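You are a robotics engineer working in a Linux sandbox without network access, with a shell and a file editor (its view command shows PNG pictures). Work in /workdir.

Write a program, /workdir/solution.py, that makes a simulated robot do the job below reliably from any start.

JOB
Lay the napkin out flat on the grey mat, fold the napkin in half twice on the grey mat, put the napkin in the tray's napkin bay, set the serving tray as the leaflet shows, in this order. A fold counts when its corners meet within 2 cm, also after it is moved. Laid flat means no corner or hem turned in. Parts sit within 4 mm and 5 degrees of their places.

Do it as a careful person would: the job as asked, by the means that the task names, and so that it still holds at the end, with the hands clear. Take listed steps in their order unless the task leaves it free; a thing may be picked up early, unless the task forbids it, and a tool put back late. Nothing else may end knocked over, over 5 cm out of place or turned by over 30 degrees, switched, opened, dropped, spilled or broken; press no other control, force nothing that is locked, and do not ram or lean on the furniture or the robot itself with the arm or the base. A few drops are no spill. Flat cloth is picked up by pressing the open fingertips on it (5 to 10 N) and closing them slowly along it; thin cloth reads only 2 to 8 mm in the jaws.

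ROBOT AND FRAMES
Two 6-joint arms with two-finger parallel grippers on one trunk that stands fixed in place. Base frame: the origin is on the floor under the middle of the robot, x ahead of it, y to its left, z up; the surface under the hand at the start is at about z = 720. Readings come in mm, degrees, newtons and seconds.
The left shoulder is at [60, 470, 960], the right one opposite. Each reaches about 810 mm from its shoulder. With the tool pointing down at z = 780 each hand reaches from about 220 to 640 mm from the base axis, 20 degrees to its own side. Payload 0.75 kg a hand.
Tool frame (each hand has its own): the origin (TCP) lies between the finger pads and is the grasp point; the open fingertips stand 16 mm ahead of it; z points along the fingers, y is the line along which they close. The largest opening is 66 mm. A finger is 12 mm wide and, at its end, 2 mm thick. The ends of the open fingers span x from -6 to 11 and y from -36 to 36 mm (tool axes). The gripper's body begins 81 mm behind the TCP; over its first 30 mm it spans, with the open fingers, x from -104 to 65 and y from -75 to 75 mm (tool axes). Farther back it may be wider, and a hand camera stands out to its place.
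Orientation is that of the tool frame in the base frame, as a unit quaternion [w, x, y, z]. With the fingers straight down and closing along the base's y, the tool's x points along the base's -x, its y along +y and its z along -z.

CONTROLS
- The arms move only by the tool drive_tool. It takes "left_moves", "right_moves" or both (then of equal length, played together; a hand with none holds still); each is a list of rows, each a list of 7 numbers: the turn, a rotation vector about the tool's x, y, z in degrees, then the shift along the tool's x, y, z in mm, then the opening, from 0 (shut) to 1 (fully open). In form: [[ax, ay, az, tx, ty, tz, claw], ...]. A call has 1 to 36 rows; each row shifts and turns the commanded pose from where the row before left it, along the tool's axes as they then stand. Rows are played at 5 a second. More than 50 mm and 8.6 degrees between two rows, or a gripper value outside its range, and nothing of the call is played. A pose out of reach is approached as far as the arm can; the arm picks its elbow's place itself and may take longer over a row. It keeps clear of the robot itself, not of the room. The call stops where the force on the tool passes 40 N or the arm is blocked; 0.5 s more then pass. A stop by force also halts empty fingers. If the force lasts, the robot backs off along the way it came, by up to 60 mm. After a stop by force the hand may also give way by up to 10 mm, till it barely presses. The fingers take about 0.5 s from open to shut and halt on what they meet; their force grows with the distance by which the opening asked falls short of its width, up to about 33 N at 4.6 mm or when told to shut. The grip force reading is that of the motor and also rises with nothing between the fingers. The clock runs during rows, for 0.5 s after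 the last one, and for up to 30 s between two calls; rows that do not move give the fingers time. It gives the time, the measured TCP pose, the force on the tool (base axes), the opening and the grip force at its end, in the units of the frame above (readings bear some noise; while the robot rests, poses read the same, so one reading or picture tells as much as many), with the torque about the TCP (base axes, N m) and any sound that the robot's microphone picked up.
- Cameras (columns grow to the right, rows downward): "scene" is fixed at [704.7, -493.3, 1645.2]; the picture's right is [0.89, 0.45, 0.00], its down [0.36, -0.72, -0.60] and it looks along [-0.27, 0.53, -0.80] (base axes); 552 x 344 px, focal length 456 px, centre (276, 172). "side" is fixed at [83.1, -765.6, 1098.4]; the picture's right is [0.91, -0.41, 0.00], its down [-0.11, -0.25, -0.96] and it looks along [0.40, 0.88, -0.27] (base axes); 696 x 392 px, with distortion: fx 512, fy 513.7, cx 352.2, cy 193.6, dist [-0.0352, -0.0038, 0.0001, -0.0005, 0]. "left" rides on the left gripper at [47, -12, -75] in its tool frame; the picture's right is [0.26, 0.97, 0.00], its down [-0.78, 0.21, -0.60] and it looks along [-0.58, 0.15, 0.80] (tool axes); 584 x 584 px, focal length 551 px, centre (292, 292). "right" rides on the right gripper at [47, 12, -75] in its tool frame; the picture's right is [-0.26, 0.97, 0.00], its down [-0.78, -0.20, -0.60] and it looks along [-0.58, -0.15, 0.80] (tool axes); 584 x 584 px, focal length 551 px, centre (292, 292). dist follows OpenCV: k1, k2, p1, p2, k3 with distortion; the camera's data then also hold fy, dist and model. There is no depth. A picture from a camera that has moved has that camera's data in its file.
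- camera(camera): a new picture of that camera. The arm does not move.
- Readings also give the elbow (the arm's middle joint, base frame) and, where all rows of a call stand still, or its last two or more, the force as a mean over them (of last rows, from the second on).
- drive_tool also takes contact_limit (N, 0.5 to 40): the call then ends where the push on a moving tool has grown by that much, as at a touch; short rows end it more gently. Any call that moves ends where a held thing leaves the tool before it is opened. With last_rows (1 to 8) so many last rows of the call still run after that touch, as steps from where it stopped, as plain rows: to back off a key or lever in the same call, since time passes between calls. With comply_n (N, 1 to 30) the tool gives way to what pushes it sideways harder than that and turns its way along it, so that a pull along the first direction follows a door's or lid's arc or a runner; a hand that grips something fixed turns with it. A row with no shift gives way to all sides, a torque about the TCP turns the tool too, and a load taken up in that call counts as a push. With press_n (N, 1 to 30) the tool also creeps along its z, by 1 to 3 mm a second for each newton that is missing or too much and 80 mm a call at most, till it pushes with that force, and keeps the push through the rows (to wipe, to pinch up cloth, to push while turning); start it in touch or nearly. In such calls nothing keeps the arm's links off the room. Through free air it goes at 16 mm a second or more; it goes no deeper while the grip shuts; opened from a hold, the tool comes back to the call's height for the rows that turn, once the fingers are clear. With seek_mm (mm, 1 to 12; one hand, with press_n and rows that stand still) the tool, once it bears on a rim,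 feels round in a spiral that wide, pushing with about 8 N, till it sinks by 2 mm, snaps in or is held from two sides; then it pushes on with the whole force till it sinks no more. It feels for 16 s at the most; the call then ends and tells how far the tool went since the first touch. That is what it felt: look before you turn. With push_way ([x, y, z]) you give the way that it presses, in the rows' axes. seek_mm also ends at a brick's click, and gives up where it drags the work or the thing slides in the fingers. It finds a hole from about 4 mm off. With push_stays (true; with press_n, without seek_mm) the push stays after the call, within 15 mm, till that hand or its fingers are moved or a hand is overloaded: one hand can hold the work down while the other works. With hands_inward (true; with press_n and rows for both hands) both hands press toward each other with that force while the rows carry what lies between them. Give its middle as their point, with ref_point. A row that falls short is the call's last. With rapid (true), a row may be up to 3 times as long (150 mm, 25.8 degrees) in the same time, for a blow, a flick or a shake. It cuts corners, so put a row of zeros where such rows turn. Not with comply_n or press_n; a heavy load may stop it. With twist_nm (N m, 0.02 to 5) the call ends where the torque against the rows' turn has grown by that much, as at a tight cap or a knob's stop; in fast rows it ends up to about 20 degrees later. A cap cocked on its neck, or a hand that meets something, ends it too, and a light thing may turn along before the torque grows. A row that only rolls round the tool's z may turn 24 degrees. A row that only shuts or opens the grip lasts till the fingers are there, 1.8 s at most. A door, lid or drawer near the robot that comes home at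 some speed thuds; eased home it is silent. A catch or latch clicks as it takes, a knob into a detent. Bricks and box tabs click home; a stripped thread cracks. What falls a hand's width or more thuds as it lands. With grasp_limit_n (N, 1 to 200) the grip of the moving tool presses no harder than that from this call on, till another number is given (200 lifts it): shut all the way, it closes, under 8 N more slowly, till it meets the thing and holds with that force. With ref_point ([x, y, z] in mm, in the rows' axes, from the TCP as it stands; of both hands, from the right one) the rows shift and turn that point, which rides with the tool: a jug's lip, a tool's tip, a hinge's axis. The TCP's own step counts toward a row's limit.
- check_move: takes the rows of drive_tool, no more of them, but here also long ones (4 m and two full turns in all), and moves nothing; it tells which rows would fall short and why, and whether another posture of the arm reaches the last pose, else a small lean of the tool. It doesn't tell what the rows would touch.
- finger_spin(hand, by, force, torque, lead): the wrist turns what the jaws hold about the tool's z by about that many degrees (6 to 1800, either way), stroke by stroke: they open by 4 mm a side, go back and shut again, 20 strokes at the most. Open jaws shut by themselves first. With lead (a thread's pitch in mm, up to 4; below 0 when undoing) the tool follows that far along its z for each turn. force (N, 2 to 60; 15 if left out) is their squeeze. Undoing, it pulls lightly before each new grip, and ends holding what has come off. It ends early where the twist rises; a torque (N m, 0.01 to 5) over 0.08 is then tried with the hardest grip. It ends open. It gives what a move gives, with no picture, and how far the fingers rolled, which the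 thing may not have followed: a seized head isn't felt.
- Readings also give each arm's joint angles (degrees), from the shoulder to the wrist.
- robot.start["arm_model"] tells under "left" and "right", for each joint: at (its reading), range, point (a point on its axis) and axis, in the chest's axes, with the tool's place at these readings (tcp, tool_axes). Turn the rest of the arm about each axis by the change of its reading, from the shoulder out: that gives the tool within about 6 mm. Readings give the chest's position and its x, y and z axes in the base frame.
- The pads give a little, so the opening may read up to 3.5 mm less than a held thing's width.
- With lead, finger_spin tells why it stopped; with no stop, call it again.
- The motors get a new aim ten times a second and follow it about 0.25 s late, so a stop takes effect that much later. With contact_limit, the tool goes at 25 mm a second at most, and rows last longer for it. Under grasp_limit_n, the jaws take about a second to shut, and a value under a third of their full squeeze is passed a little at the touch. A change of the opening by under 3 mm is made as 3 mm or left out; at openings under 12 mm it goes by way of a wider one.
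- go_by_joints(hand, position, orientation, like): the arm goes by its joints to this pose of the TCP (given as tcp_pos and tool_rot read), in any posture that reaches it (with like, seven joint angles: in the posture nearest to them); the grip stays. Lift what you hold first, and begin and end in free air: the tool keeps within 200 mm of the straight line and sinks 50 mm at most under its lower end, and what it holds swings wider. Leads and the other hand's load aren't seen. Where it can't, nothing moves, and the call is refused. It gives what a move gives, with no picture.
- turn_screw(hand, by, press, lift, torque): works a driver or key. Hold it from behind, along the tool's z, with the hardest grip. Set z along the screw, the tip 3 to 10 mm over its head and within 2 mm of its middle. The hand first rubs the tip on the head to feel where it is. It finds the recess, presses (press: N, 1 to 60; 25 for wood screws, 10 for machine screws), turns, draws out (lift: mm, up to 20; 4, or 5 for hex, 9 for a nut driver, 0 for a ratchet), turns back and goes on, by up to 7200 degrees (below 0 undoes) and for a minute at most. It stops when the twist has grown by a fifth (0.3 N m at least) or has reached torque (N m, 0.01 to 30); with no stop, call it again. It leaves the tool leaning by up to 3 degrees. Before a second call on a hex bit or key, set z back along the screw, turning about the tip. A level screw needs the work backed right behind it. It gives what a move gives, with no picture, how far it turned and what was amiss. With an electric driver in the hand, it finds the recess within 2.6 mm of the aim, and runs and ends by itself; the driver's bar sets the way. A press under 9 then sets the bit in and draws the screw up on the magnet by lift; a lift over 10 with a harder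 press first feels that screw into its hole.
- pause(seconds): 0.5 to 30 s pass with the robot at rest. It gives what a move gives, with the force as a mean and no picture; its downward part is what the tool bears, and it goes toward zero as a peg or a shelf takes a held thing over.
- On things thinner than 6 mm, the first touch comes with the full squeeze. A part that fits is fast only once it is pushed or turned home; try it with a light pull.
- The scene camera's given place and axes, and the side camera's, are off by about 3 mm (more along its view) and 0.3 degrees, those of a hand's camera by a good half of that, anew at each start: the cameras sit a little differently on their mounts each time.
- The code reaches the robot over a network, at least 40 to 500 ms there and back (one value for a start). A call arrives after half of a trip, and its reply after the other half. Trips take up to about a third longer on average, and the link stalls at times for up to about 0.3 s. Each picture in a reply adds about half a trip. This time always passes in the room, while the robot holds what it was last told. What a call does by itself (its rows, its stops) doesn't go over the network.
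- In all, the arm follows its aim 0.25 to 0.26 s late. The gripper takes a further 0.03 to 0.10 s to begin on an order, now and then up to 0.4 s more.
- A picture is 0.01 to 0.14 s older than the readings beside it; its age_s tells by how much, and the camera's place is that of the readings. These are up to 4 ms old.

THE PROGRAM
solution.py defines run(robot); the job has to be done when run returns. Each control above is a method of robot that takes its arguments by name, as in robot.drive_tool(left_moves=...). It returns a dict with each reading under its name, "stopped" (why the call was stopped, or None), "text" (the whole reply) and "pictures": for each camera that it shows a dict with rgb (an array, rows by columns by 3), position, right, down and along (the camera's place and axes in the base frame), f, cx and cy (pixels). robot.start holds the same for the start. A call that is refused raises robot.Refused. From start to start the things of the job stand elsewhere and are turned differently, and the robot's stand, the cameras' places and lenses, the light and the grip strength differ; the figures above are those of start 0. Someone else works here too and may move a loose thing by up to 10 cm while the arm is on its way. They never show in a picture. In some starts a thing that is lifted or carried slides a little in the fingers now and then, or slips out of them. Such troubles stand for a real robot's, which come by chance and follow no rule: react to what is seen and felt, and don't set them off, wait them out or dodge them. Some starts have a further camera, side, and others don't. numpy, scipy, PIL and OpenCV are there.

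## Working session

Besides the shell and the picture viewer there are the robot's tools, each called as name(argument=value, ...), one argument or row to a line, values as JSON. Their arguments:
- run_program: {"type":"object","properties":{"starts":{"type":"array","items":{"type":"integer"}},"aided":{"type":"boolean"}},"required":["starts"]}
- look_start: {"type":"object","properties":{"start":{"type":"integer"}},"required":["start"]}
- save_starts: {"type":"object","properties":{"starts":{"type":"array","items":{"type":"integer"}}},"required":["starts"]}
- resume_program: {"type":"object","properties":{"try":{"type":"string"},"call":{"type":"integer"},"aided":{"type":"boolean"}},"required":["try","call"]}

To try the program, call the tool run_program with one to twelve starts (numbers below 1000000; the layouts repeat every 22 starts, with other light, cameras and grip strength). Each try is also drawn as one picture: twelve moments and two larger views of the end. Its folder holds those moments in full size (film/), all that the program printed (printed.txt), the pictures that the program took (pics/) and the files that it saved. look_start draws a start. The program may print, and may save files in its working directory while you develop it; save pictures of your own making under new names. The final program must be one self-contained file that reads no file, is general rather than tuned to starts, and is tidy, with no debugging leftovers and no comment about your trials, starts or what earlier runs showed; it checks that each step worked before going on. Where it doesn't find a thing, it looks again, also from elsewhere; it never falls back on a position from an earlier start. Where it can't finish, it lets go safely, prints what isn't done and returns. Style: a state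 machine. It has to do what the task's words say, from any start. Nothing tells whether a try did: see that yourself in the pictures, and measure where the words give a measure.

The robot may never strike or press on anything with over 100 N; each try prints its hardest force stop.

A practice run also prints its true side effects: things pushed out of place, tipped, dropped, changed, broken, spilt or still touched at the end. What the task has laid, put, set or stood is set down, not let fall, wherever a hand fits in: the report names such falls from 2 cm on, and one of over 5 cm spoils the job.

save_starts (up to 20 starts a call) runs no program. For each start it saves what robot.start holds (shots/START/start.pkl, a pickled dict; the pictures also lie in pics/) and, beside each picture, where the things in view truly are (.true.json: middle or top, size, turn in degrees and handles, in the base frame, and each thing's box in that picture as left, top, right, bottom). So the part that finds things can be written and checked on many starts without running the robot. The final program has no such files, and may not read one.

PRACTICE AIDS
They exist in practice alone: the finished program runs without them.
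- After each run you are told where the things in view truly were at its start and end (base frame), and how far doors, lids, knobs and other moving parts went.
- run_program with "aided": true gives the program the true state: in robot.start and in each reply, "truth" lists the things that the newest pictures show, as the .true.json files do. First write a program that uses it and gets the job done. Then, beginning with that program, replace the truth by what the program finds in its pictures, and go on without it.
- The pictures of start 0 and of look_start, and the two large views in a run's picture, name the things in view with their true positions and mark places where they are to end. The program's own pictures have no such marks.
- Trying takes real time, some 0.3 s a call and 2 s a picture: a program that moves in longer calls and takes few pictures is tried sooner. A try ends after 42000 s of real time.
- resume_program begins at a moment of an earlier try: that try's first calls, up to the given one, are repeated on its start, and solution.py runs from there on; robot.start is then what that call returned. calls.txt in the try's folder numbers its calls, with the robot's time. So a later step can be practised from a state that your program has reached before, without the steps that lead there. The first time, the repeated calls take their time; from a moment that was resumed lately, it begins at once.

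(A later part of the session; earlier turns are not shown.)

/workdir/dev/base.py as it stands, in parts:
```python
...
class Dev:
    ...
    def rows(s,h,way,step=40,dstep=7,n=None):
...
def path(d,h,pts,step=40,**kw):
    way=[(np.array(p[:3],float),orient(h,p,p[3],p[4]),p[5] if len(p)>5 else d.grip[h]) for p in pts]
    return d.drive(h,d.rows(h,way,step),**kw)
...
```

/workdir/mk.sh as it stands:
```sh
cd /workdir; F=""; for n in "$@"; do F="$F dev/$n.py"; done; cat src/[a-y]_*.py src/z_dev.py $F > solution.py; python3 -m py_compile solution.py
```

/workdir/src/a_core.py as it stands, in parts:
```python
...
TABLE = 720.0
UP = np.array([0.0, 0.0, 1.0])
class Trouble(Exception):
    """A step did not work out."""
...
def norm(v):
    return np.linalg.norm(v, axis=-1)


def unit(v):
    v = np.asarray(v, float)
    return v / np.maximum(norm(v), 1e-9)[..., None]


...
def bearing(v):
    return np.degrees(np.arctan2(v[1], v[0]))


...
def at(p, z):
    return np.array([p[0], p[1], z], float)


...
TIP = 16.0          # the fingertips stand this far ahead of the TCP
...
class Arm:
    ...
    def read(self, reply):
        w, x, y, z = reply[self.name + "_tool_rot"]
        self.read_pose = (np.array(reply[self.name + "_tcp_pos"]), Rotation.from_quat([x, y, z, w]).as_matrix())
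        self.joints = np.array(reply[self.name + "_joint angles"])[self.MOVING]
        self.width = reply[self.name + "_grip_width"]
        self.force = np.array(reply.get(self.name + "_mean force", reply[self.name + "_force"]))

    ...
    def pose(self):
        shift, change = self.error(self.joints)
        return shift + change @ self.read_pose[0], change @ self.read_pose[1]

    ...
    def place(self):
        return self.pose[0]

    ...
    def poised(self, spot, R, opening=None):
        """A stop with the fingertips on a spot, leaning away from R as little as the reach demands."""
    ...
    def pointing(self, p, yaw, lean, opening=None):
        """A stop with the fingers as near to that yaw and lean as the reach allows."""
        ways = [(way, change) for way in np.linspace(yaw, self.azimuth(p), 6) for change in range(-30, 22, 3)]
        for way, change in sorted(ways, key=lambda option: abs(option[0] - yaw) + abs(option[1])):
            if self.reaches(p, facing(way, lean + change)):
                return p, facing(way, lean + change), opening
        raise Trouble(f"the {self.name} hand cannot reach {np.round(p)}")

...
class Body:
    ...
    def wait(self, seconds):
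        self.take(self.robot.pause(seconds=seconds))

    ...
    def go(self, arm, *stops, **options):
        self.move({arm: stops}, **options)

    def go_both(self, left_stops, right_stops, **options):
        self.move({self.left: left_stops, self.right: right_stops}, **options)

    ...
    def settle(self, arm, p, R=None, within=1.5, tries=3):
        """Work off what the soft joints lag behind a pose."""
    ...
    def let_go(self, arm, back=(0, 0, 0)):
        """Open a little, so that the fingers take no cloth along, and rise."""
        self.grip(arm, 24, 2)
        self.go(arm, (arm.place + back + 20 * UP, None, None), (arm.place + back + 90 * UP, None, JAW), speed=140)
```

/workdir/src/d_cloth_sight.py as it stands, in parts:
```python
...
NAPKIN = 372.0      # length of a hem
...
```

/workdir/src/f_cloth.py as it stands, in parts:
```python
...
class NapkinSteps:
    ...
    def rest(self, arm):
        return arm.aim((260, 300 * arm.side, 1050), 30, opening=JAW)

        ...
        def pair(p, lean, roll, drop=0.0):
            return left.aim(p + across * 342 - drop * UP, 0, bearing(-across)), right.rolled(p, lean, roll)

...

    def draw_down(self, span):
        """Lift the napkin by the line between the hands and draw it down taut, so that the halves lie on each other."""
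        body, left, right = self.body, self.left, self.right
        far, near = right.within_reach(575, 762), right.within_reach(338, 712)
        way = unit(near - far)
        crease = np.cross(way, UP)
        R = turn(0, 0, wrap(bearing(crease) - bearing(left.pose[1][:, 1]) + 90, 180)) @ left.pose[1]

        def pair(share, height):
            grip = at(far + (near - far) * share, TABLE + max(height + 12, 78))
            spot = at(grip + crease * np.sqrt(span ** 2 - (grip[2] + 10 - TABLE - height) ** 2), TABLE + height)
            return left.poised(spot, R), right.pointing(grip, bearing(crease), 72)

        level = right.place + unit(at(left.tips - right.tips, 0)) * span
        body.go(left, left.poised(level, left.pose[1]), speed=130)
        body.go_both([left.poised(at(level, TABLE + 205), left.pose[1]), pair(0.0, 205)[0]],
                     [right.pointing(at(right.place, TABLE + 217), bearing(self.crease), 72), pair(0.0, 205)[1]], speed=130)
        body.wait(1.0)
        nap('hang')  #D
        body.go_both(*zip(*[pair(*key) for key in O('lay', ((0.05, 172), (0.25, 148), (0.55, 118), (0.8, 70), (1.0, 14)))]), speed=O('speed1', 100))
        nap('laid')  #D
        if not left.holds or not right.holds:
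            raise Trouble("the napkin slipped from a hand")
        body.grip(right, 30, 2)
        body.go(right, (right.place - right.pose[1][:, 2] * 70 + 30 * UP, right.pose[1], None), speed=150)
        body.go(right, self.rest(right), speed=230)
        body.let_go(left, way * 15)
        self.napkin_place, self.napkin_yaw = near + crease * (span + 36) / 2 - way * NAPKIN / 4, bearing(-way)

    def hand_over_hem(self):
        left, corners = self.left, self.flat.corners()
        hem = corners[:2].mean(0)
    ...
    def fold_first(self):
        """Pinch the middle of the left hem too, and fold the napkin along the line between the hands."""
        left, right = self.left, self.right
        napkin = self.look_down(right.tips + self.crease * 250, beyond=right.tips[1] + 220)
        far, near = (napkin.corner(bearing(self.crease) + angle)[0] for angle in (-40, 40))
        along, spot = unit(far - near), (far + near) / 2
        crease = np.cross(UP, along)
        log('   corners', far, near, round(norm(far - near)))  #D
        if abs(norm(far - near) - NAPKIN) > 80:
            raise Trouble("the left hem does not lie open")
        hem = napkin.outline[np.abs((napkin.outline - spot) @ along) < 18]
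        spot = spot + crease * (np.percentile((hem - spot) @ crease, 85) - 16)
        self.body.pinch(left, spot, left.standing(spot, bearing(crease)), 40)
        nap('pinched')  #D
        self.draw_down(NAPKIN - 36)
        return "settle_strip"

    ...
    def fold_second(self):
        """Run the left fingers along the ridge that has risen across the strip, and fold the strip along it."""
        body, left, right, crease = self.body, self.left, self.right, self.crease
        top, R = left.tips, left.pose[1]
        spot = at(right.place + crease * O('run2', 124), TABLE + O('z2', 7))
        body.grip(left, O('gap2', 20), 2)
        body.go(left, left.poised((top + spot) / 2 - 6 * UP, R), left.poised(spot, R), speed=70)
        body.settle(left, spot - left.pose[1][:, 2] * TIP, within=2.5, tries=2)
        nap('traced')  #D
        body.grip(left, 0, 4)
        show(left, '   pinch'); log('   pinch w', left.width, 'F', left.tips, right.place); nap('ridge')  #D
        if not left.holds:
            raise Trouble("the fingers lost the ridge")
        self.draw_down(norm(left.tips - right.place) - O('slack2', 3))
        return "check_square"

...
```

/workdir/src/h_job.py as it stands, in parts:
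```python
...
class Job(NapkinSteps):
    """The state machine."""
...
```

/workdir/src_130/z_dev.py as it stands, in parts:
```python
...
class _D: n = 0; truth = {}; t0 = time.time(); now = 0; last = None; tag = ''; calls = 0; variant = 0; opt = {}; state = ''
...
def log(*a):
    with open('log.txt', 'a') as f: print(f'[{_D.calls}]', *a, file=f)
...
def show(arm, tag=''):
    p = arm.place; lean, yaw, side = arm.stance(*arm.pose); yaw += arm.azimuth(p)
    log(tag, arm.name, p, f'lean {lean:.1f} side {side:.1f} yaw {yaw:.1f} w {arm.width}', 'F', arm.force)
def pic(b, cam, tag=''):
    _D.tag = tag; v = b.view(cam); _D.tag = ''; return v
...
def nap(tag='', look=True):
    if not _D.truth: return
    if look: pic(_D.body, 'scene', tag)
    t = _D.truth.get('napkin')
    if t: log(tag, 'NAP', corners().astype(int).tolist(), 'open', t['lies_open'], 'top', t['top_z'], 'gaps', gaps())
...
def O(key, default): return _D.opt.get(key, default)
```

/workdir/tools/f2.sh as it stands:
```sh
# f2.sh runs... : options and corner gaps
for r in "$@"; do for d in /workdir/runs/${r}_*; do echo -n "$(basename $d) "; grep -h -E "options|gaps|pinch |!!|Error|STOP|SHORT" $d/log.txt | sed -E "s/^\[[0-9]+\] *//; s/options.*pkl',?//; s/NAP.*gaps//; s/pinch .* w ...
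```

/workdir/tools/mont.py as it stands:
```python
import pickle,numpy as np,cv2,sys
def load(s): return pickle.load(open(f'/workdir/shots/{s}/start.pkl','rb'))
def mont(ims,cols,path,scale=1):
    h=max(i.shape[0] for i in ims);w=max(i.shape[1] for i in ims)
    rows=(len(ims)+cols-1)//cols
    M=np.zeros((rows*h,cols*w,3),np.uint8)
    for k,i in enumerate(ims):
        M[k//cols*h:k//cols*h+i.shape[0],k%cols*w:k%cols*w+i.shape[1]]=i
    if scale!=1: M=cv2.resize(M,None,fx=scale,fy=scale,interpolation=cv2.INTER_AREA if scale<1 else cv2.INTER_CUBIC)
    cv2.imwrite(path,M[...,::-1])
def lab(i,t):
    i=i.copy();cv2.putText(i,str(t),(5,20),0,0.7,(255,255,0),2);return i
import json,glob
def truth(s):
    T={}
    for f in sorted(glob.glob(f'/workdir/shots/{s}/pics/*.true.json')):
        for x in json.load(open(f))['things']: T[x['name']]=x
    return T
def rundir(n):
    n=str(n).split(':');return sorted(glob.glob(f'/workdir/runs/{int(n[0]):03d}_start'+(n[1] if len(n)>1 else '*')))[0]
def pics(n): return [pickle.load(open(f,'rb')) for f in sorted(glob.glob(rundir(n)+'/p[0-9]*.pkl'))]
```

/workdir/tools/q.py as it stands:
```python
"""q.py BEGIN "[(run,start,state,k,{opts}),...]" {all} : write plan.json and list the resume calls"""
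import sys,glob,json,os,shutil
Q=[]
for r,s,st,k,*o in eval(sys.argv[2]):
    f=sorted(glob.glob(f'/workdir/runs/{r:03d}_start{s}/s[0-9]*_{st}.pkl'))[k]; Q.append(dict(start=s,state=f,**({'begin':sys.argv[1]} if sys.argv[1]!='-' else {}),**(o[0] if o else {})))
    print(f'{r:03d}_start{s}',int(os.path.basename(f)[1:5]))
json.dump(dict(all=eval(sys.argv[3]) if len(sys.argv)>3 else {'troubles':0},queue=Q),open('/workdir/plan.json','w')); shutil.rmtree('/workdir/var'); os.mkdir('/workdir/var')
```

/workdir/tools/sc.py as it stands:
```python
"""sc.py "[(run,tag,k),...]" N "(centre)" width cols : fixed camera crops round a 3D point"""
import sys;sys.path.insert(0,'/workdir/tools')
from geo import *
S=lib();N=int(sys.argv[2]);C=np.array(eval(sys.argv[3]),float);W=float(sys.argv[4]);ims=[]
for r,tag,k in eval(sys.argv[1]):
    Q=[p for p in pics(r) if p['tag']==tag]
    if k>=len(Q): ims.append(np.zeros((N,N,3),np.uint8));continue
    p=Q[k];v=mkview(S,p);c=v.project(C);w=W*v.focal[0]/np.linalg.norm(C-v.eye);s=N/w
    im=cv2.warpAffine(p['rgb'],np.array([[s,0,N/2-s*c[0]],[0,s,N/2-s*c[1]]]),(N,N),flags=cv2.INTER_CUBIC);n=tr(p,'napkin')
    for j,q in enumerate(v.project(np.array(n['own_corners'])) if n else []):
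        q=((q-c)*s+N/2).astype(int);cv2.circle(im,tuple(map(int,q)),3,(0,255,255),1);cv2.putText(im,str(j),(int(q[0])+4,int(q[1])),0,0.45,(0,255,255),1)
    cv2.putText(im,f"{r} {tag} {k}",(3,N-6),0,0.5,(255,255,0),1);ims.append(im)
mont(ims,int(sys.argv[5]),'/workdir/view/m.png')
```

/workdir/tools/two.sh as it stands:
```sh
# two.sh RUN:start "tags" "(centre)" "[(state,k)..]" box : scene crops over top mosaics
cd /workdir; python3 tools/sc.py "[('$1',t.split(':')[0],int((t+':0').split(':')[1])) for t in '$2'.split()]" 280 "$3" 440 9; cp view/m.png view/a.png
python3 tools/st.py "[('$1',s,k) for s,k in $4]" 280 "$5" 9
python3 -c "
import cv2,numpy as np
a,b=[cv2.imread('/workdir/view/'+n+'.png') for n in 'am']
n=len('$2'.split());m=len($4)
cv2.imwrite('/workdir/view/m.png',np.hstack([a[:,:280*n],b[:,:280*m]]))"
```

View /workdir/view/m.png

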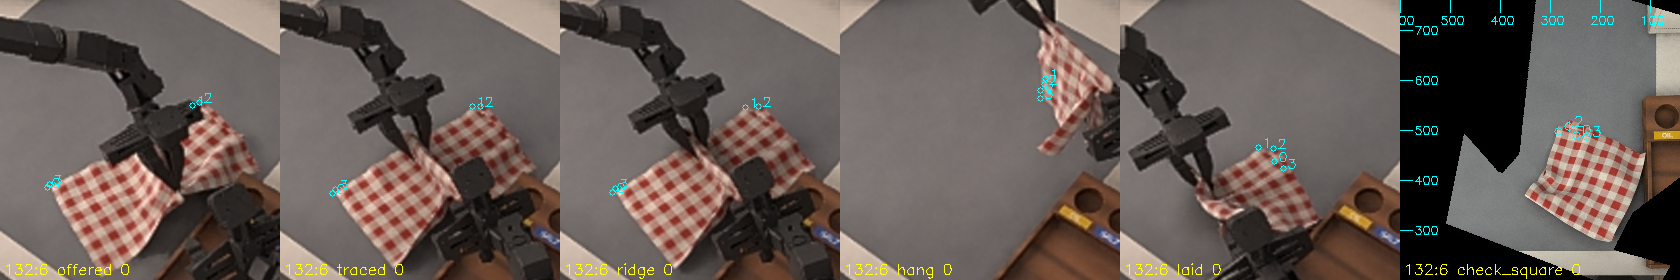

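```bash
cd /workdir && python3 tools/sc.py "[('132:6','ridge',0),('132:6','hang',0),('132:6','laid',0)]" 500 "(500,230,800)" 380 3; cp view/m.png view/a.png; python3 tools/st.py "[('132:6','check_square',0)]" 500 "(260,560,80,380)" 1; python3 -c "
import cv2,numpy as np
a,b=[cv2.imread('/workdir/view/'+n+'.png') for n in 'am']
cv2.imwrite('/workdir/view/m.png',np.hstack([a,b]))"; grep -A12 -- "--- 277" runs/132_start6/text.txt | cut -c1-250; ls runs/132_start6/film
```

```text
--- 277 drive_tool [('left_moves', 4)]
time: 512.4
left_tcp_pos: [477.3, 275.6, 741.3]
left_tool_rot: [0.142, 0.775, 0.56, -0.255]
left_force: [0.0, 0.9, 2.5]
left_mean force: [7.49, -1.63, 8.56]
left_ft_torque: [0.12, -0.18, 0.03]
left_grip_width: 9.7
left_grip_force: 0.1
left_joint angles: [11.4, 47.5, 0.0, 87.4, 38.5, 60.6, -121.1]
left_elbow: [315.9, 418.1, 1118.9]
right_tcp_pos: [419.6, 157.8, 767.4]
right_tool_rot: [0.402, -0.548, 0.679, 0.277]
00_412s.png
01_434s.png
02_460s.png
03_485s.png
04_486s.png
05_493s.png
06_493s.png
07_511s.png
08_513s.png
09_519s.png
10_526s.png
11_540s.png
```

View /workdir/view/m.png

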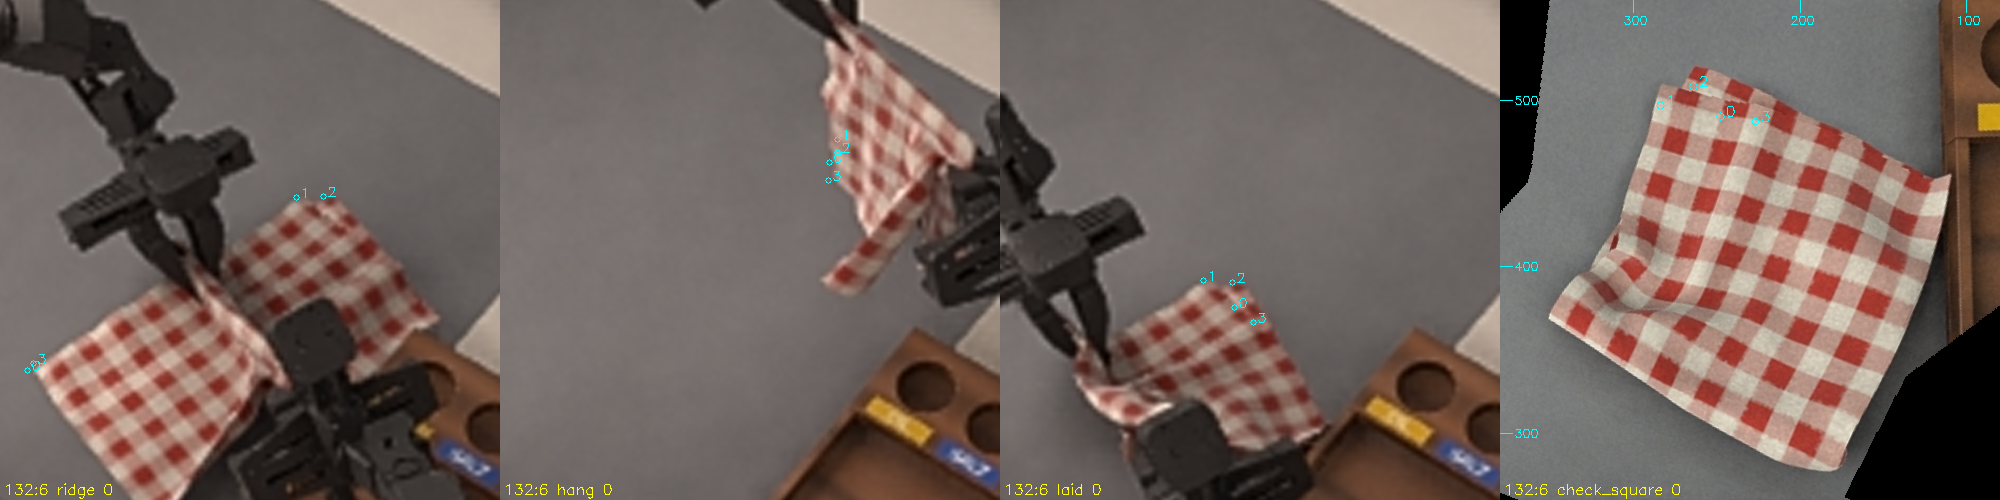

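```bash
cd /workdir && sh tools/f2.sh 111 112 113 114 115 116 117 118 119 120 121 122 123 124 125 127 128 129 130 131 2>/dev/null | cut -c1-520; grep -n "def fold_second" -A62 src_130/f_cloth.py | cut -c1-200
```

```text
111_start6  rate2: 22|w 10.1|pinched  [323,14,334,3,338,320]|hang2  [37,182,252,89,165,88]|square  [48,154,181,132,129,176]|
112_start6  n2: 13|w 9.9|pinched  [323,13,331,5,336,318]|hang2  [38,151,218,88,154,85]|square  [25,109,205,102,112,113]|
113_start6  n2: 13,rate2: 22|w 10.1|pinched  [323,12,331,5,335,319]|hang2  [37,163,215,64,168,71]|square  [69,138,192,95,108,141]|
114_start6  n2: 2|w 9.5|pinched  [325,14,335,4,339,321]|hang2  [29,172,251,83,175,105]|square  [50,181,148,172,155,221]|
115_start6  in2: 135|w 9.9|pinched  [347,12,353,6,359,342]|hang2  [36,84,147,53,94,72]|square  [69,113,68,64,70,130]|
116_start6 
117_start6  begin: inspect|w 9.9|pinched  [325,13,334,4,338,320]|h15  [322,15,332,5,337,317]|h30  [319,15,330,5,334,314]|h60  [303,29,330,3,332,301]|h100  [236,62,330,36,299,268]|h160  [85,130,334,123,214,203]|h230  [21,145,273,133,153,149]|
118_start6 |ridge  [340,14,348,5,354,335]|STOP drive_tool stopped in row 13 (left hand): the held thing left the tool; the commanded pose is now the measured one|w 3.6|pinched  [308,22,328,2,330,305]|hang2  [47,34,19,13,29,36]|square  [50,40,9,1,10,49]|
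119_start6  open2: 48|ridge  [333,13,342,4,346,329]|STOP drive_tool stopped in row 9 (left hand): the held thing left the tool; the commanded pose is now the measured one|w 2.7|pinched  [297,20,317,1,317,297]|hang2  [56,22,24,13,36,45]|square  [41,33,19,4,20,37]|
120_start6  first2: 0,bias2: 6|w 9.1|pinched  [321,13,331,3,334,318]|hang2  [61,38,39,31,68,41]|square  [35,40,32,35,53,48]|
121_start6  in2: 174,first2: 0,open2: 44,scale: 1.35,runs: 1.1|w 2.5|pinched  [365,10,367,7,373,358]|hang2  [50,56,22,15,23,57]|laid2  [57,66,9,17,16,70]|square  [57,66,9,17,16,70]|
122_start6  in2: 10,first2: 0,open2: 44,scale: 1.35,runs: 1.1|w 2.3|pinched  [332,29,359,7,358,333]|hang2  [105,303,349,235,230,158]|laid2  [106,64,277,232,112,215]|square  [106,63,276,232,112,215]|
123_start6  n2: 12,ridge: 26|ridge  [341,9,342,8,350,332]|w 3.0|pinched  [299,13,307,5,313,294]|hang2  [44,19,22,15,37,31]|laid2  [15,21,4,12,11,25]|square  [17,22,4,11,11,25]|
124_start6 |ridge  [343,11,346,8,354,335]|w 2.7|pinched  [307,15,316,5,322,301]|hang2  [59,14,54,3,55,57]|laid2  [32,18,26,5,22,32]|square  [33,18,26,5,23,33]|w 2.5|pinched3  [31,17,26,3,23,32]|over  [24,17,23,4,23,26]|in  [22,15,20,5,22,24]|stowed  [21,15,18,4,20,22]|
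125_start6  yaw2: -180,until: stow|ridge  [345,9,345,9,354,336]|w 8.6|pinched  [311,20,324,7,331,304]|!! fold_second the left hand cannot reach [387. 531. 935.]|
127_start6 |ridge  [344,10,345,9,354,335]|STOP drive_tool stopped in row 12 (left hand): the held thing left the tool; the commanded pose is now the measured one|w 2.5|pinched  [294,25,316,3,318,291]|hang  [63,15,52,15,63,55]|low  [48,21,34,6,32,48]|hang  [48,24,33,11,42,38]|base  [41,39,62,5,63,37]|hang  [52,33,49,7,53,45]|steep  [64,32,63,5,65,60]|hang  [47,37,54,5,52,46]|pump  [55,22,63,4,62,55]|hang  [44,38,55,3,54,43]|fast  [43,39,67,3,67,42]|
128_start6  in2: 55|ridge  [347,11,349,8,357,338]|STOP drive_tool stopped in row 12 (left hand): the held thing left the tool; the commanded pose is now the measured one|w 2.3|pinched  [281,13,300,9,295,286]|hang  [33,15,23,18,23,29]|low  [83,63,18,5,22,78]|hang  [72,40,47,5,42,74]|base  [44,27,43,3,40,45]|hang  [58,33,47,10,38,63]|steep  [45,23,44,9,38,46]|hang  [54,34,46,11,35,62]|pump  [46,21,42,12,32,52]|hang  [52,30,46,11,35,60]|fast  [49,23,51,8,44,53]|
129_start6 |w 8.7|pinched  [369,9,369,8,377,361]|top  [245,162,303,8,311,237]|lay  [27,222,202,9,209,26]|back  [306,182,205,7,211,299]|lay  [126,218,196,7,202,121]|back  [304,182,195,6,201,298]|lay  [108,224,193,5,198,105]|free  [108,224,193,5,198,105]|
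130_start6  kind: 2,d: 18,p0: 25,p1: -48|w 4.4|pinched  [370,15,369,6,375,364]|top  [240,176,303,5,308,235]|lay  [111,171,169,5,173,106]|back  [295,158,175,4,171,298]|lay  [81,151,153,4,149,82]|back  [291,163,157,6,151,297]|lay  [85,146,138,7,131,89]|free  [85,143,138,7,131,89]|
131_start6  begin: begin2|w 6.8|pinched  [363,14,370,7,376,357]|offered  [265,14,273,7,279,259]|w 11.4|ridge  [228,15,243,3,243,228]|w 10.3|ridge  [233,15,248,3,248,233]|w 9.3|ridge  [235,15,250,3,250,235]|w 2.7|ridge  [235,15,250,4,250,236]|level  [226,15,241,5,241,226]|hang  [102,23,112,16,119,98]|laid  [106,45,119,32,149,74]|!! check_square the fold is not straight|
360:    def fold_second(self):
361-        """Pinch the strip's middle, lift it and draw it down taut toward the tray."""
362-        body, left = self.body, self.left
363-        corners = self.strip.corners()
364-        along = unit(corners[2] - corners[1])
365-        across = np.cross(along, UP)
366-        spot = corners[1:3].mean(0) - across * O('in2', NAPKIN / 4)
367-        body.pinch(left, spot + along * O('bias2', 0), left.standing(spot, bearing(across)), O('open2', JAW), O('n2', 12), first=O('first2', JAW))
368-        nap('pinched')  #D
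369-        end = np.array([np.clip(self.bay.middle[0], self.mat.corners[:, 0].min() + 125, 520), self.clear_edge() + 35, TABLE])
370-        back = heading(90)
371-
372-        def stop(run, height, pitch):
373-            return left.poised(end + back * run + UP * height, facing(O('yaw2', 0), 0, pitch * np.cos(np.radians(O('yaw2', 0)))))
374-
375-        body.go(left, left.poised(at(spot, TABLE + 100), left.pose[1]), left.poised(at(spot, TABLE + 215), left.pose[1]),
376-                stop(370, 215, 0), speed=110)
377-        body.wait(0.5)
378-        nap('hang2')  #D
379-        body.go(left, *[stop(*key) for key in O('lay2', ((340, 170, 10), (250, 145, 25), (140, 110, 38), (60, 60, 40), (0, 14, 40)))], speed=90)
380-        nap('laid2')  #D
381-        if not left.holds:
382-            raise Trouble("the napkin slipped from the hand")
383-        body.let_go(left, -back * 15)
384-        self.napkin_place = end + back * NAPKIN / 4
385-        return "check_square"
386-
387-    def check_square(self):
388-        napkin = self.square = self.look_down(self.napkin_place, 400)
389-        nap('square', False)  #D
390-        return "stow"
391-
392-    def stow(self):
393-        """Take the folded napkin by its fold and draw it over the tray's rim into the bay."""
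394-        body, left, frame, bay = self.body, self.left, self.square.frame, self.bay
395-        spot = frame.place(0, -frame.size[1] / 2 + O('in3', 16), CLOTH)
396-        body.pinch(left, spot, left.standing(spot, frame.yaw), O('open3', 56), 2, within=4)
397-        nap('pinched3')  #D
398-        rim = bay.size[1] / 2
399-
400-        def stop(y, height):
401-            return left.poised(bay.place(0, y, TABLE + height), facing(bay.yaw))
402-
403-        body.go(left, left.poised(at(spot, TABLE + 50), left.pose[1]), stop(rim + 10, O('h3', 75)), stop(rim - 70, O('h3', 75)), speed=70)
404-        nap('over')  #D
405-        body.go(left, stop(-30, 50), stop(-rim + 42, 20), speed=70)
406-        nap('in')  #D
407-        body.let_go(left)
408-        self.look_down(bay.middle, 400, BAY_FLOOR + 4)
409-        nap('stowed', False)  #D
410-        return None
```

```bash
cd /workdir && python3 - <<'E'
import re
p='src/f_cloth.py'; s=open(p).read()
old=s[s.index("        def pair(share, height):\n            grip = at(far"):s.index("        self.napkin_place, self.napkin_yaw = near + crease")]
new='''        def pair(share, height):
            grip = at(far + (near - far) * share, TABLE + max(height, O('floor', 36)))
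            lean = np.interp(grip[2] - TABLE, (34, 56, 80), (50, 60, 72))
            ahead = span + TIP * np.sin(np.radians(lean))
            return left.poised(grip + crease * ahead + rise * UP, R), right.pointing(grip, bearing(crease), lean)

        level = right.tips + unit(at(left.tips - right.tips, 0)) * span + rise * UP
        body.go(left, left.poised(level, left.pose[1]), speed=130)
        body.go_both([left.poised(at(level, TABLE + 205 + rise), left.pose[1]), pair(0.0, 205)[0]],
                     [right.pointing(at(right.place, TABLE + 205), bearing(self.crease), 72), pair(0.0, 205)[1]], speed=130)
        body.wait(1.0)
        nap('hang'); log('   span', round(norm(left.tips - right.tips)), round(span), left.force, right.force, left.width, right.width)  #D
        body.go_both(*zip(*[pair(*key) for key in O('lay', ((0.05, 165), (0.25, 140), (0.55, 110), (0.8, 70), (1.0, 36)))]), speed=O('speed1', 100))
        nap('laid')  #D
        if not left.holds or not right.holds:
            raise Trouble("the napkin slipped from a hand")
        body.grip(right, 30, 2)
        body.go(right, (right.place - right.pose[1][:, 2] * 70 + 30 * UP, right.pose[1], None), speed=150)
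        body.go(right, self.rest(right), speed=230)
        nap('free')  #D
        body.go(left, left.poised(at(left.tips + way * 20, TABLE + 16), left.pose[1]), speed=80)
        body.let_go(left, way * 15)
'''
s=s.replace(old,new).replace("def draw_down(self, span):","def draw_down(self, span, rise):")
s=s.replace("self.draw_down(NAPKIN - 36)","self.draw_down(NAPKIN - 51, O('rise1', 10))")
s=s.replace("self.draw_down(norm(left.tips - right.place) - O('slack2', 3))","self.draw_down(norm(left.tips - right.tips) - O('slack2', 0), O('rise2', 5))")
s=s.replace("""        body.grip(left, 0, 4)
        show(left""","""        if body.grip(left, 0, 4):
            body.grip(left, 0, 2)
        show(left""")
open(p,'w').write(s)
E
sh mk.sh main x; python3 tools/q.py - "[(132,6,'fold_second',0,dict(run2=150,z2=15)),(132,6,'fold_second',0,dict(run2=150,z2=7,floor=78))]"; python3 -c "
import pickle
for k in (2,5,6,14,19): print(k,list(pickle.load(open(f'shots/{k}/start.pkl','rb'))['pictures']))"
```

```text
132_start6 271
132_start6 271
2 ['scene', 'right', 'left', 'side']
5 ['scene', 'right', 'left', 'side']
6 ['scene', 'right', 'left', 'side']
14 ['scene', 'right', 'left', 'side']
19 ['scene', 'right', 'left', 'side']
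```

resume_program(
  try="132_start6",
  call=271,
  aided=true,
)

```text
start 6: the program ran to its end; ended at 543 s after 22 calls; force stops 0; side effects: none; picture: runs/133_start6/film.png
truly, at the start (base frame, mm): napkin middle [356.0, -28.0, 747.0], its own corners [[263.0, 68.0, 727.0], [301.0, -100.0, 727.0], [350.0, -38.0, 797.0], [444.0, 70.0, 727.0]], 21% lying open; grey mat top [518.0, 370.0, 720.0], turned -90.0 degrees; tray's napkin bay top [345.0, -21.0, 726.0], turned -89.0 degrees; serving tray middle [385.0, -20.0, 730.0], turned -89.0 degrees; oil cruet middle [603.0, -199.0, 767.0], turned 83.0 degrees; yellow stopper middle [549.0, -279.0, 733.0], turned 86.0 degrees; salt pot middle [442.0, -247.0, 743.0], turned -38.0 degrees; blue lid middle [480.0, -364.0, 732.0], turned -91.0 degrees; oregano pot middle [357.0, -249.0, 743.0], turned -5.0 degrees; green lid middle [341.0, -349.0, 732.0], turned -11.0 degrees; pepper pot middle [275.0, -221.0, 743.0], turned 3.0 degrees; black lid middle [250.0, -316.0, 732.0], turned 95.0 degrees; caper jar middle [443.0, -525.0, 753.0], turned -90.0 degrees; olive oil tin middle [312.0, -525.0, 740.0], turned 0.0 degrees; sea salt box middle [533.0, -520.0, 740.0], turned -86.0 degrees; shipping label middle [593.0, -645.0, 795.0], turned -90.0 degrees
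truly, at the end (base frame, mm): napkin middle [389.0, 260.0, 727.0], its own corners [[488.0, 302.0, 721.0], [499.0, 337.0, 721.0], [510.0, 317.0, 721.0], [489.0, 278.0, 720.0]], 26% lying open; grey mat top [518.0, 370.0, 720.0], turned -90.0 degrees; tray's napkin bay top [345.0, -21.0, 726.0], turned -89.0 degrees; serving tray middle [385.0, -20.0, 730.0], turned -89.0 degrees; oil cruet middle [603.0, -199.0, 767.0], turned 83.0 degrees; yellow stopper middle [549.0, -279.0, 733.0], turned 86.0 degrees; salt pot middle [442.0, -247.0, 743.0], turned -38.0 degrees; blue lid middle [480.0, -364.0, 732.0], turned -91.0 degrees; oregano pot middle [357.0, -249.0, 743.0], turned -5.0 degrees; green lid middle [341.0, -349.0, 732.0], turned -11.0 degrees; pepper pot middle [275.0, -221.0, 743.0], turned 3.0 degrees; black lid middle [250.0, -316.0, 732.0], turned 95.0 degrees; olive oil tin middle [312.0, -525.0, 740.0], turned 0.0 degrees; caper jar middle [443.0, -525.0, 753.0], turned -90.0 degrees
```

resume_program(
  try="132_start6",
  call=271,
  aided=true,
)

```text
start 6: the program ran to its end; ended at 552 s after 22 calls; force stops 0; side effects: none; picture: runs/134_start6/film.png
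truly, at the start (base frame, mm): napkin middle [356.0, -28.0, 747.0], its own corners [[263.0, 68.0, 727.0], [301.0, -100.0, 727.0], [350.0, -38.0, 797.0], [444.0, 70.0, 727.0]], 21% lying open; grey mat top [518.0, 370.0, 720.0], turned -90.0 degrees; tray's napkin bay top [345.0, -21.0, 726.0], turned -89.0 degrees; serving tray middle [385.0, -20.0, 730.0], turned -89.0 degrees; oil cruet middle [603.0, -199.0, 767.0], turned 83.0 degrees; yellow stopper middle [549.0, -279.0, 733.0], turned 86.0 degrees; salt pot middle [442.0, -247.0, 743.0], turned -38.0 degrees; blue lid middle [480.0, -364.0, 732.0], turned -91.0 degrees; oregano pot middle [357.0, -249.0, 743.0], turned -5.0 degrees; green lid middle [341.0, -349.0, 732.0], turned -11.0 degrees; pepper pot middle [275.0, -221.0, 743.0], turned 3.0 degrees; black lid middle [250.0, -316.0, 732.0], turned 95.0 degrees; caper jar middle [443.0, -525.0, 753.0], turned -90.0 degrees; olive oil tin middle [312.0, -525.0, 740.0], turned 0.0 degrees; sea salt box middle [533.0, -520.0, 740.0], turned -86.0 degrees; shipping label middle [593.0, -645.0, 795.0], turned -90.0 degrees
truly, at the end (base frame, mm): napkin middle [376.0, 276.0, 730.0], its own corners [[470.0, 315.0, 721.0], [489.0, 348.0, 721.0], [498.0, 330.0, 721.0], [475.0, 290.0, 720.0]], 25% lying open; grey mat top [518.0, 370.0, 720.0], turned -90.0 degrees; tray's napkin bay top [345.0, -21.0, 726.0], turned -89.0 degrees; serving tray middle [385.0, -20.0, 730.0], turned -89.0 degrees; oil cruet middle [603.0, -199.0, 767.0], turned 83.0 degrees; yellow stopper middle [549.0, -279.0, 733.0], turned 86.0 degrees; salt pot middle [442.0, -247.0, 743.0], turned -38.0 degrees; blue lid middle [480.0, -364.0, 732.0], turned -91.0 degrees; oregano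 pot middle [357.0, -249.0, 743.0], turned -5.0 degrees; green lid middle [341.0, -349.0, 732.0], turned -11.0 degrees; pepper pot middle [275.0, -221.0, 743.0], turned 3.0 degrees; black lid middle [250.0, -316.0, 732.0], turned 95.0 degrees; olive oil tin middle [312.0, -525.0, 740.0], turned 0.0 degrees; caper jar middle [443.0, -525.0, 753.0], turned -90.0 degrees
```

```bash
cd /workdir && cat > tools/rows.sh <<'E'
# rows.sh "runs" start "tags" "(centre)" "[(state,k)..]" box : one row of two.sh for each run
cd /workdir; n=0; for r in $1; do sh tools/two.sh $r:$2 "$3" "$4" "$5" "$6"; cp view/m.png view/r$n.png; n=$((n+1)); done
python3 -c "
import cv2,numpy as np
I=[cv2.imread(f'/workdir/view/r{k}.png') for k in range($n)]; w=max(i.shape[1] for i in I)
cv2.imwrite('/workdir/view/m.png',np.vstack([np.pad(i,((0,0),(0,w-i.shape[1]),(0,0))) for i in I]))"
E
sh tools/f2.sh 133 134; grep -h -E "span|laid|hang" runs/13[34]*/log.txt | cut -c1-200; sh tools/rows.sh "133 134" 6 "ridge hang laid free" "(480,230,780)" "[('check_square',0)]" "(230,590,50,410)"
```

```text
133_start6  run2: 150,z2: 15|traced  [272,11,275,7,281,266]|w 3.0|pinch w 3.0 F [490.4 291.3 732.3] [440.9 151.2 773.7]|ridge  [254,21,263,7,270,247]|hang  [34,26,31,16,16,49]|laid  [29,20,39,24,26,50]|free  [29,21,39,24,26,50]|square  [36,22,44,24,26,59]|
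134_start6  run2: 150,z2: 7,floor: 78|traced  [278,10,276,9,285,269]|w 3.6|pinch w 3.6 F [496.4 292.8 728.7] [440.9 151.3 773.5]|ridge  [248,30,268,5,271,246]|hang  [52,37,32,13,21,65]|laid  [36,18,46,25,31,58]|free  [35,19,46,25,31,57]|square  [38,20,46,25,31,59]|
[282] hang NAP [[629, 256, 780], [654, 267, 801], [645, 255, 779], [614, 250, 777]] open 0.09 top 958.0 gaps [34, 26, 31, 16, 16, 49]
[282]    span 141 139 [-14.8   1.9  -1.9] [-8.  -6.3  2.6] 3.0 2.7
[284] laid NAP [[488, 297, 721], [504, 322, 721], [514, 304, 721], [490, 273, 721]] open 0.22 top 787.0 gaps [29, 20, 39, 24, 26, 50]
[282] hang NAP [[618, 263, 779], [666, 266, 801], [639, 259, 776], [607, 255, 776]] open 0.1 top 958.0 gaps [52, 37, 32, 13, 21, 65]
[282]    span 147 143 [ 9.2 -1.9  1.6] [-10.   -7.6   2.8] 3.4 2.7
[284] laid NAP [[464, 310, 721], [480, 343, 721], [490, 327, 721], [470, 285, 720]] open 0.18 top 836.0 gaps [36, 18, 46, 25, 31, 58]
```

View /workdir/view/m.png

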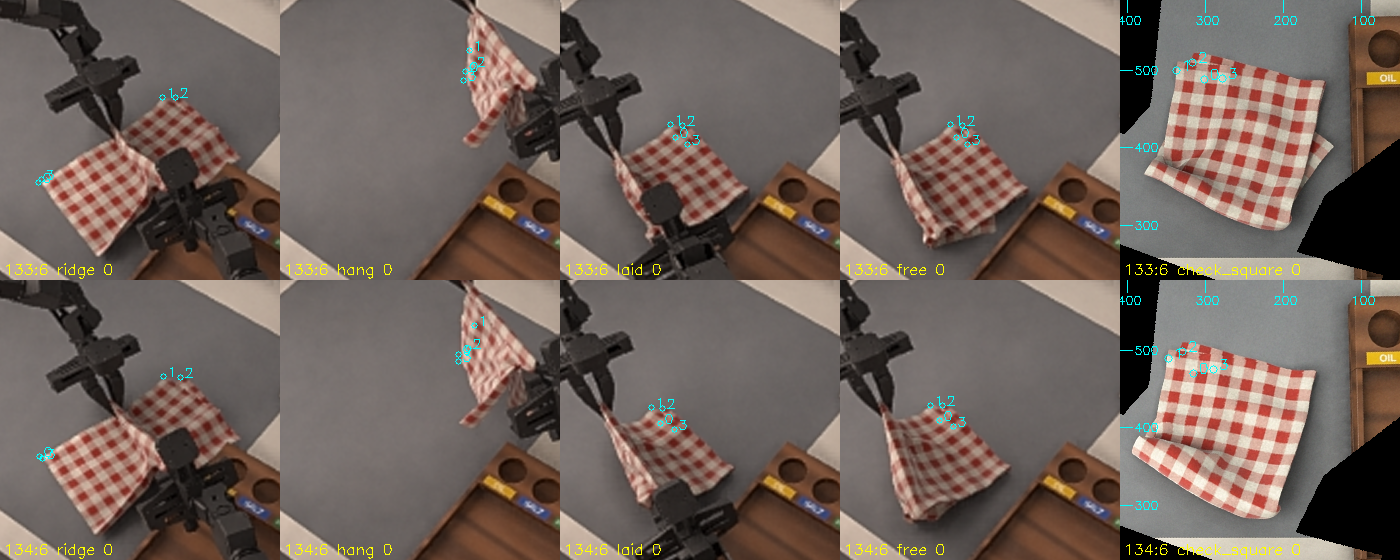

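```bash
cd /workdir && ls runs/133_start6/film runs/133_start6; grep -n "" runs/133_start6/calls.txt | tail -24 | cut -c1-120; python3 -c "
import cv2,glob
for f in sorted(glob.glob('runs/133_start6/film/*'))[-1:]: print(cv2.imread(f).shape)"; cat tools/sc.py
```

```text
runs/133_start6:
calls.txt
film
film.png
log.txt
p000.pkl
p001.pkl
p002.pkl
p003.pkl
p004.pkl
p005.pkl
pics
printed.txt
s0271_fold_second.pkl
s0291_check_square.pkl
solution.py
text.txt

runs/133_start6/film:
00_473s.png
01_504s.png
02_504s.png
03_511s.png
04_513s.png
05_513s.png
06_520s.png
07_520s.png
08_527s.png
09_534s.png
10_534s.png
11_543s.png
270:270 496.8 s camera
271:271 503.7 s drive_tool
272:272 505.1 s drive_tool
273:273 508.6 s drive_tool
274:274 509.5 s drive_tool
275:275 510.4 s drive_tool
276:276 510.5 s camera
277:277 512.9 s drive_tool
278:278 513.1 s camera
279:279 514.4 s drive_tool
280:280 517.9 s drive_tool
281:281 519.6 s pause
282:282 519.8 s camera
283:283 526.7 s drive_tool
284:284 526.8 s camera
285:285 528.2 s drive_tool
286:286 530.4 s drive_tool
287:287 533.7 s drive_tool
288:288 533.9 s camera
289:289 535.7 s drive_tool
290:290 537.0 s drive_tool
291:291 538.9 s drive_tool
292:292 542.4 s drive_tool
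293:293 542.6 s camera
(400, 640, 3)
"""sc.py "[(run,tag,k),...]" N "(centre)" width cols : fixed camera crops round a 3D point"""
import sys;sys.path.insert(0,'/workdir/tools')
from geo import *
S=lib();N=int(sys.argv[2]);C=np.array(eval(sys.argv[3]),float);W=float(sys.argv[4]);ims=[]
for r,tag,k in eval(sys.argv[1]):
    Q=[p for p in pics(r) if p['tag']==tag]
    if k>=len(Q): ims.append(np.zeros((N,N,3),np.uint8));continue
    p=Q[k];v=mkview(S,p);c=v.project(C);w=W*v.focal[0]/np.linalg.norm(C-v.eye);s=N/w
    im=cv2.warpAffine(p['rgb'],np.array([[s,0,N/2-s*c[0]],[0,s,N/2-s*c[1]]]),(N,N),flags=cv2.INTER_CUBIC);n=tr(p,'napkin')
    for j,q in enumerate(v.project(np.array(n['own_corners'])) if n else []):
        q=((q-c)*s+N/2).astype(int);cv2.circle(im,tuple(map(int,q)),3,(0,255,255),1);cv2.putText(im,str(j),(int(q[0])+4,int(q[1])),0,0.45,(0,255,255),1)
    cv2.putText(im,f"{r} {tag} {k}",(3,N-6),0,0.5,(255,255,0),1);ims.append(im)
mont(ims,int(sys.argv[5]),'/workdir/view/m.png')
```

```bash
cd /workdir && python3 - <<'E'
p='src/z_dev.py'; s=open(p).read()
s=s.replace("    if look: pic(_D.body, 'scene', tag)\n","    if look and O('side', 0): pic(_D.body, 'side', tag + '_s')\n    if look: pic(_D.body, 'scene', tag)\n")
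open(p,'w').write(s)
E
cat > dev/x.py <<'E'
def _begin2(self):
    self.napkin_yaw = self.strip.frame.yaw
    return 'turn_strip'
Job.begin2 = _begin2
def _probe(self):
    body, left, right, crease = self.body, self.left, self.right, self.crease
    nap('start')
    top, R = left.tips, left.pose[1]
    spot = at(right.place + crease * 150, TABLE + 15)
    body.grip(left, 20, 2)
    body.go(left, left.poised((top + spot) / 2 - 6 * UP, R), left.poised(spot, R), speed=70)
    body.settle(left, spot - left.pose[1][:, 2] * TIP, within=2.5, tries=2)
    nap('traced')
    if body.grip(left, 0, 4): body.grip(left, 0, 2)
    span = norm(left.tips - right.tips); nap('ridge')
    u = unit(at(left.tips - right.tips, 0)); base = right.place.copy()
    def both(h, sp, rise=5, lean=72, dx=np.zeros(3)):
        r = right.pointing(at(base + dx, TABLE + h), bearing(crease), lean)
        body.go_both([left.poised(r[0] + r[1][:, 2] * TIP + u * sp + rise * UP, R)], [r], speed=100)
        log('   span', round(norm(left.tips - right.tips)), sp, left.force, right.force, left.width, right.width)
    both(110, span); nap('h110')
    both(160, span); nap('h160')
    both(230, span); body.wait(1); nap('h230')
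    both(230, span + 8); body.wait(1); nap('taut')
    both(230, span + 8, 35); body.wait(1); nap('tilt')
    both(230, span + 8, 5, 50); body.wait(1); nap('lean50')
    both(230, span + 8, 5, 92); body.wait(1); nap('lean92')
Job.probe = _probe
E
sh mk.sh main x; python3 tools/q.py probe "[(132,6,'fold_second',0,dict(side=1))]"
```

```text
132_start6 271
```

resume_program(
  try="132_start6",
  call=271,
  aided=true,
)

```text
start 6: the program ran to its end; ended at 541 s after 37 calls; force stops 0; side effects: table napkin is still touched; picture: runs/135_start6/film.png
truly, at the start (base frame, mm): napkin middle [356.0, -28.0, 747.0], its own corners [[263.0, 68.0, 727.0], [301.0, -100.0, 727.0], [350.0, -38.0, 797.0], [444.0, 70.0, 727.0]], 21% lying open; grey mat top [518.0, 370.0, 720.0], turned -90.0 degrees; tray's napkin bay top [345.0, -21.0, 726.0], turned -89.0 degrees; serving tray middle [385.0, -20.0, 730.0], turned -89.0 degrees; oil cruet middle [603.0, -199.0, 767.0], turned 83.0 degrees; yellow stopper middle [549.0, -279.0, 733.0], turned 86.0 degrees; salt pot middle [442.0, -247.0, 743.0], turned -38.0 degrees; blue lid middle [480.0, -364.0, 732.0], turned -91.0 degrees; oregano pot middle [357.0, -249.0, 743.0], turned -5.0 degrees; green lid middle [341.0, -349.0, 732.0], turned -11.0 degrees; pepper pot middle [275.0, -221.0, 743.0], turned 3.0 degrees; black lid middle [250.0, -316.0, 732.0], turned 95.0 degrees; caper jar middle [443.0, -525.0, 753.0], turned -90.0 degrees; olive oil tin middle [312.0, -525.0, 740.0], turned 0.0 degrees; sea salt box middle [533.0, -520.0, 740.0], turned -86.0 degrees; shipping label middle [593.0, -645.0, 795.0], turned -90.0 degrees
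truly, at the end (base frame, mm): napkin middle [453.0, 237.0, 888.0], its own corners [[471.0, 314.0, 799.0], [509.0, 331.0, 816.0], [488.0, 311.0, 795.0], [461.0, 306.0, 797.0]], 9% lying open; grey mat top [518.0, 370.0, 720.0], turned -90.0 degrees; tray's napkin bay top [345.0, -21.0, 726.0], turned -89.0 degrees; serving tray middle [385.0, -20.0, 730.0], turned -89.0 degrees; oil cruet middle [603.0, -199.0, 767.0], turned 83.0 degrees; yellow stopper middle [549.0, -279.0, 733.0], turned 86.0 degrees; salt pot middle [442.0, -247.0, 743.0], turned -38.0 degrees; blue lid middle [480.0, -364.0, 732.0], turned -91.0 degrees; oregano pot middle [357.0, -249.0, 743.0], turned -5.0 degrees; green lid middle [341.0, -349.0, 732.0], turned -11.0 degrees; pepper pot middle [275.0, -221.0, 743.0], turned 3.0 degrees; black lid middle [250.0, -316.0, 732.0], turned 95.0 degrees
```

```bash
cd /workdir && sh tools/f2.sh 135; grep -h -E "span" runs/135*/log.txt | cut -c1-200; T="start ridge h110 h160 h230 taut tilt lean50 lean92"; python3 tools/sc.py "[('135:6',t+s,0) for s in ('','_s') for t in '$T'.split()]" 220 "(470,230,830)" 400 9
```

```text
135_start6  begin: probe,side: 1|start  [268,14,276,6,282,262]|traced  [274,11,275,8,282,266]|ridge  [254,25,264,8,272,246]|h110  [168,23,184,6,186,167]|h160  [46,21,55,7,50,53]|h230  [40,25,33,12,22,52]|taut  [41,27,31,12,20,53]|tilt  [52,37,27,10,19,60]|lean50  [38,31,24,14,15,51]|lean92  [44,35,26,12,17,56]|
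[283]    span 140 139.73415635176067 [-0.6 -2.5 -6.2] [ 6.4 11.3 -6.5] 2.9 2.7
[286]    span 141 139.73415635176067 [ 0.4 -0.6 -5.9] [ 5.2  9.4 -7. ] 2.9 2.7
[289]    span 142 139.73415635176067 [-0.9 -2.5 -5.2] [ 0.8  2.1 -5. ] 2.9 2.7
[293]    span 144 147.73415635176067 [ 2.7 -3.5 -3.4] [ 1.1  4.4 -4.1] 2.9 2.7
[297]    span 147 147.73415635176067 [ 1.2 -3.4 -6.3] [ 1.2  4.6 -3.8] 2.9 2.7
[301]    span 149 147.73415635176067 [ 7.8 -2.3  0.7] [ -8.5 -13.   -0.8] 2.9 2.7
[305]    span 147 147.73415635176067 [-2.4 -0.9 -4.3] [-5.7 -6.7  3.3] 2.9 2.7
```

View /workdir/view/m.png

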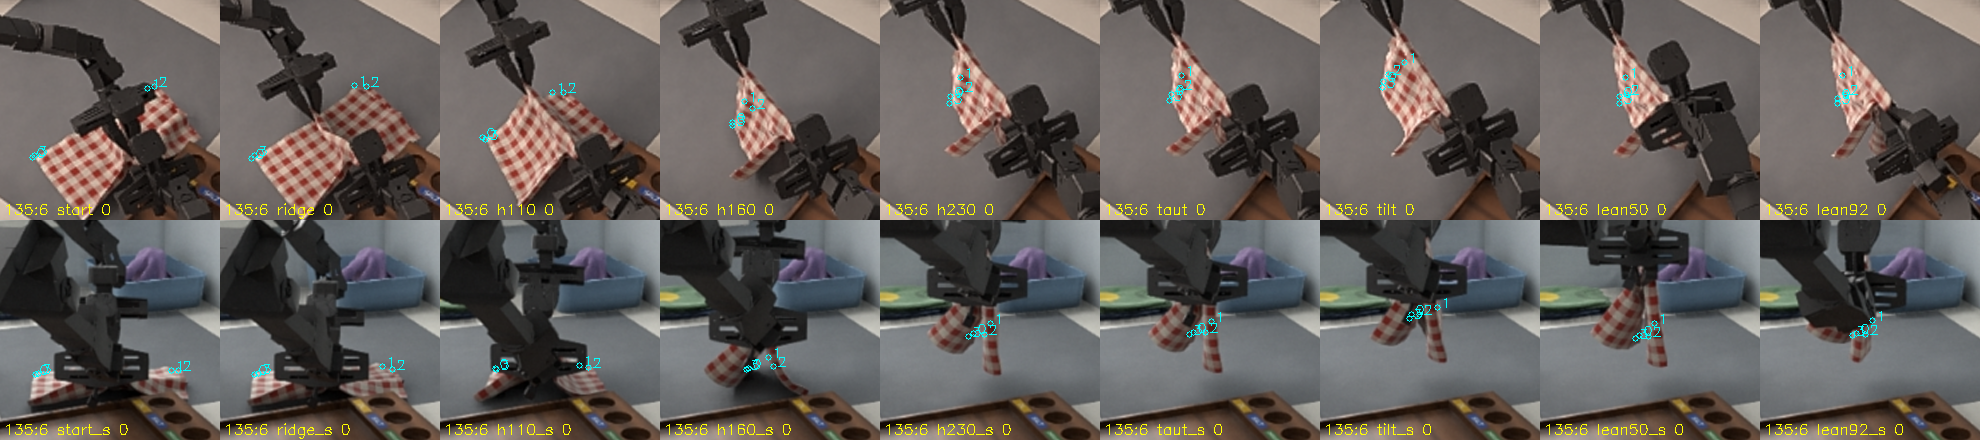

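```bash
cd /workdir; python3 - <<'E'
import sys;sys.path.insert(0,'/workdir/tools')
from geo import *
Q=[p for p in pics('132:6') if p['tag'] in('near!','at!')]
ims=[cv2.resize(p['rgb'][::-1,::-1].copy(),(500,500)) for p in Q]
mont(ims,2,'/workdir/view/a.png')
E
python3 tools/sc.py "[('132:6','pinched',0),('132:6','offered',0)]" 500 "(450,190,760)" 300 2; python3 -c "
import cv2,numpy as np
a,b=[cv2.imread('/workdir/view/'+n+'.png') for n in 'am']
cv2.imwrite('/workdir/view/m.png',np.hstack([b,a]))"
```

```text
(no output)
```

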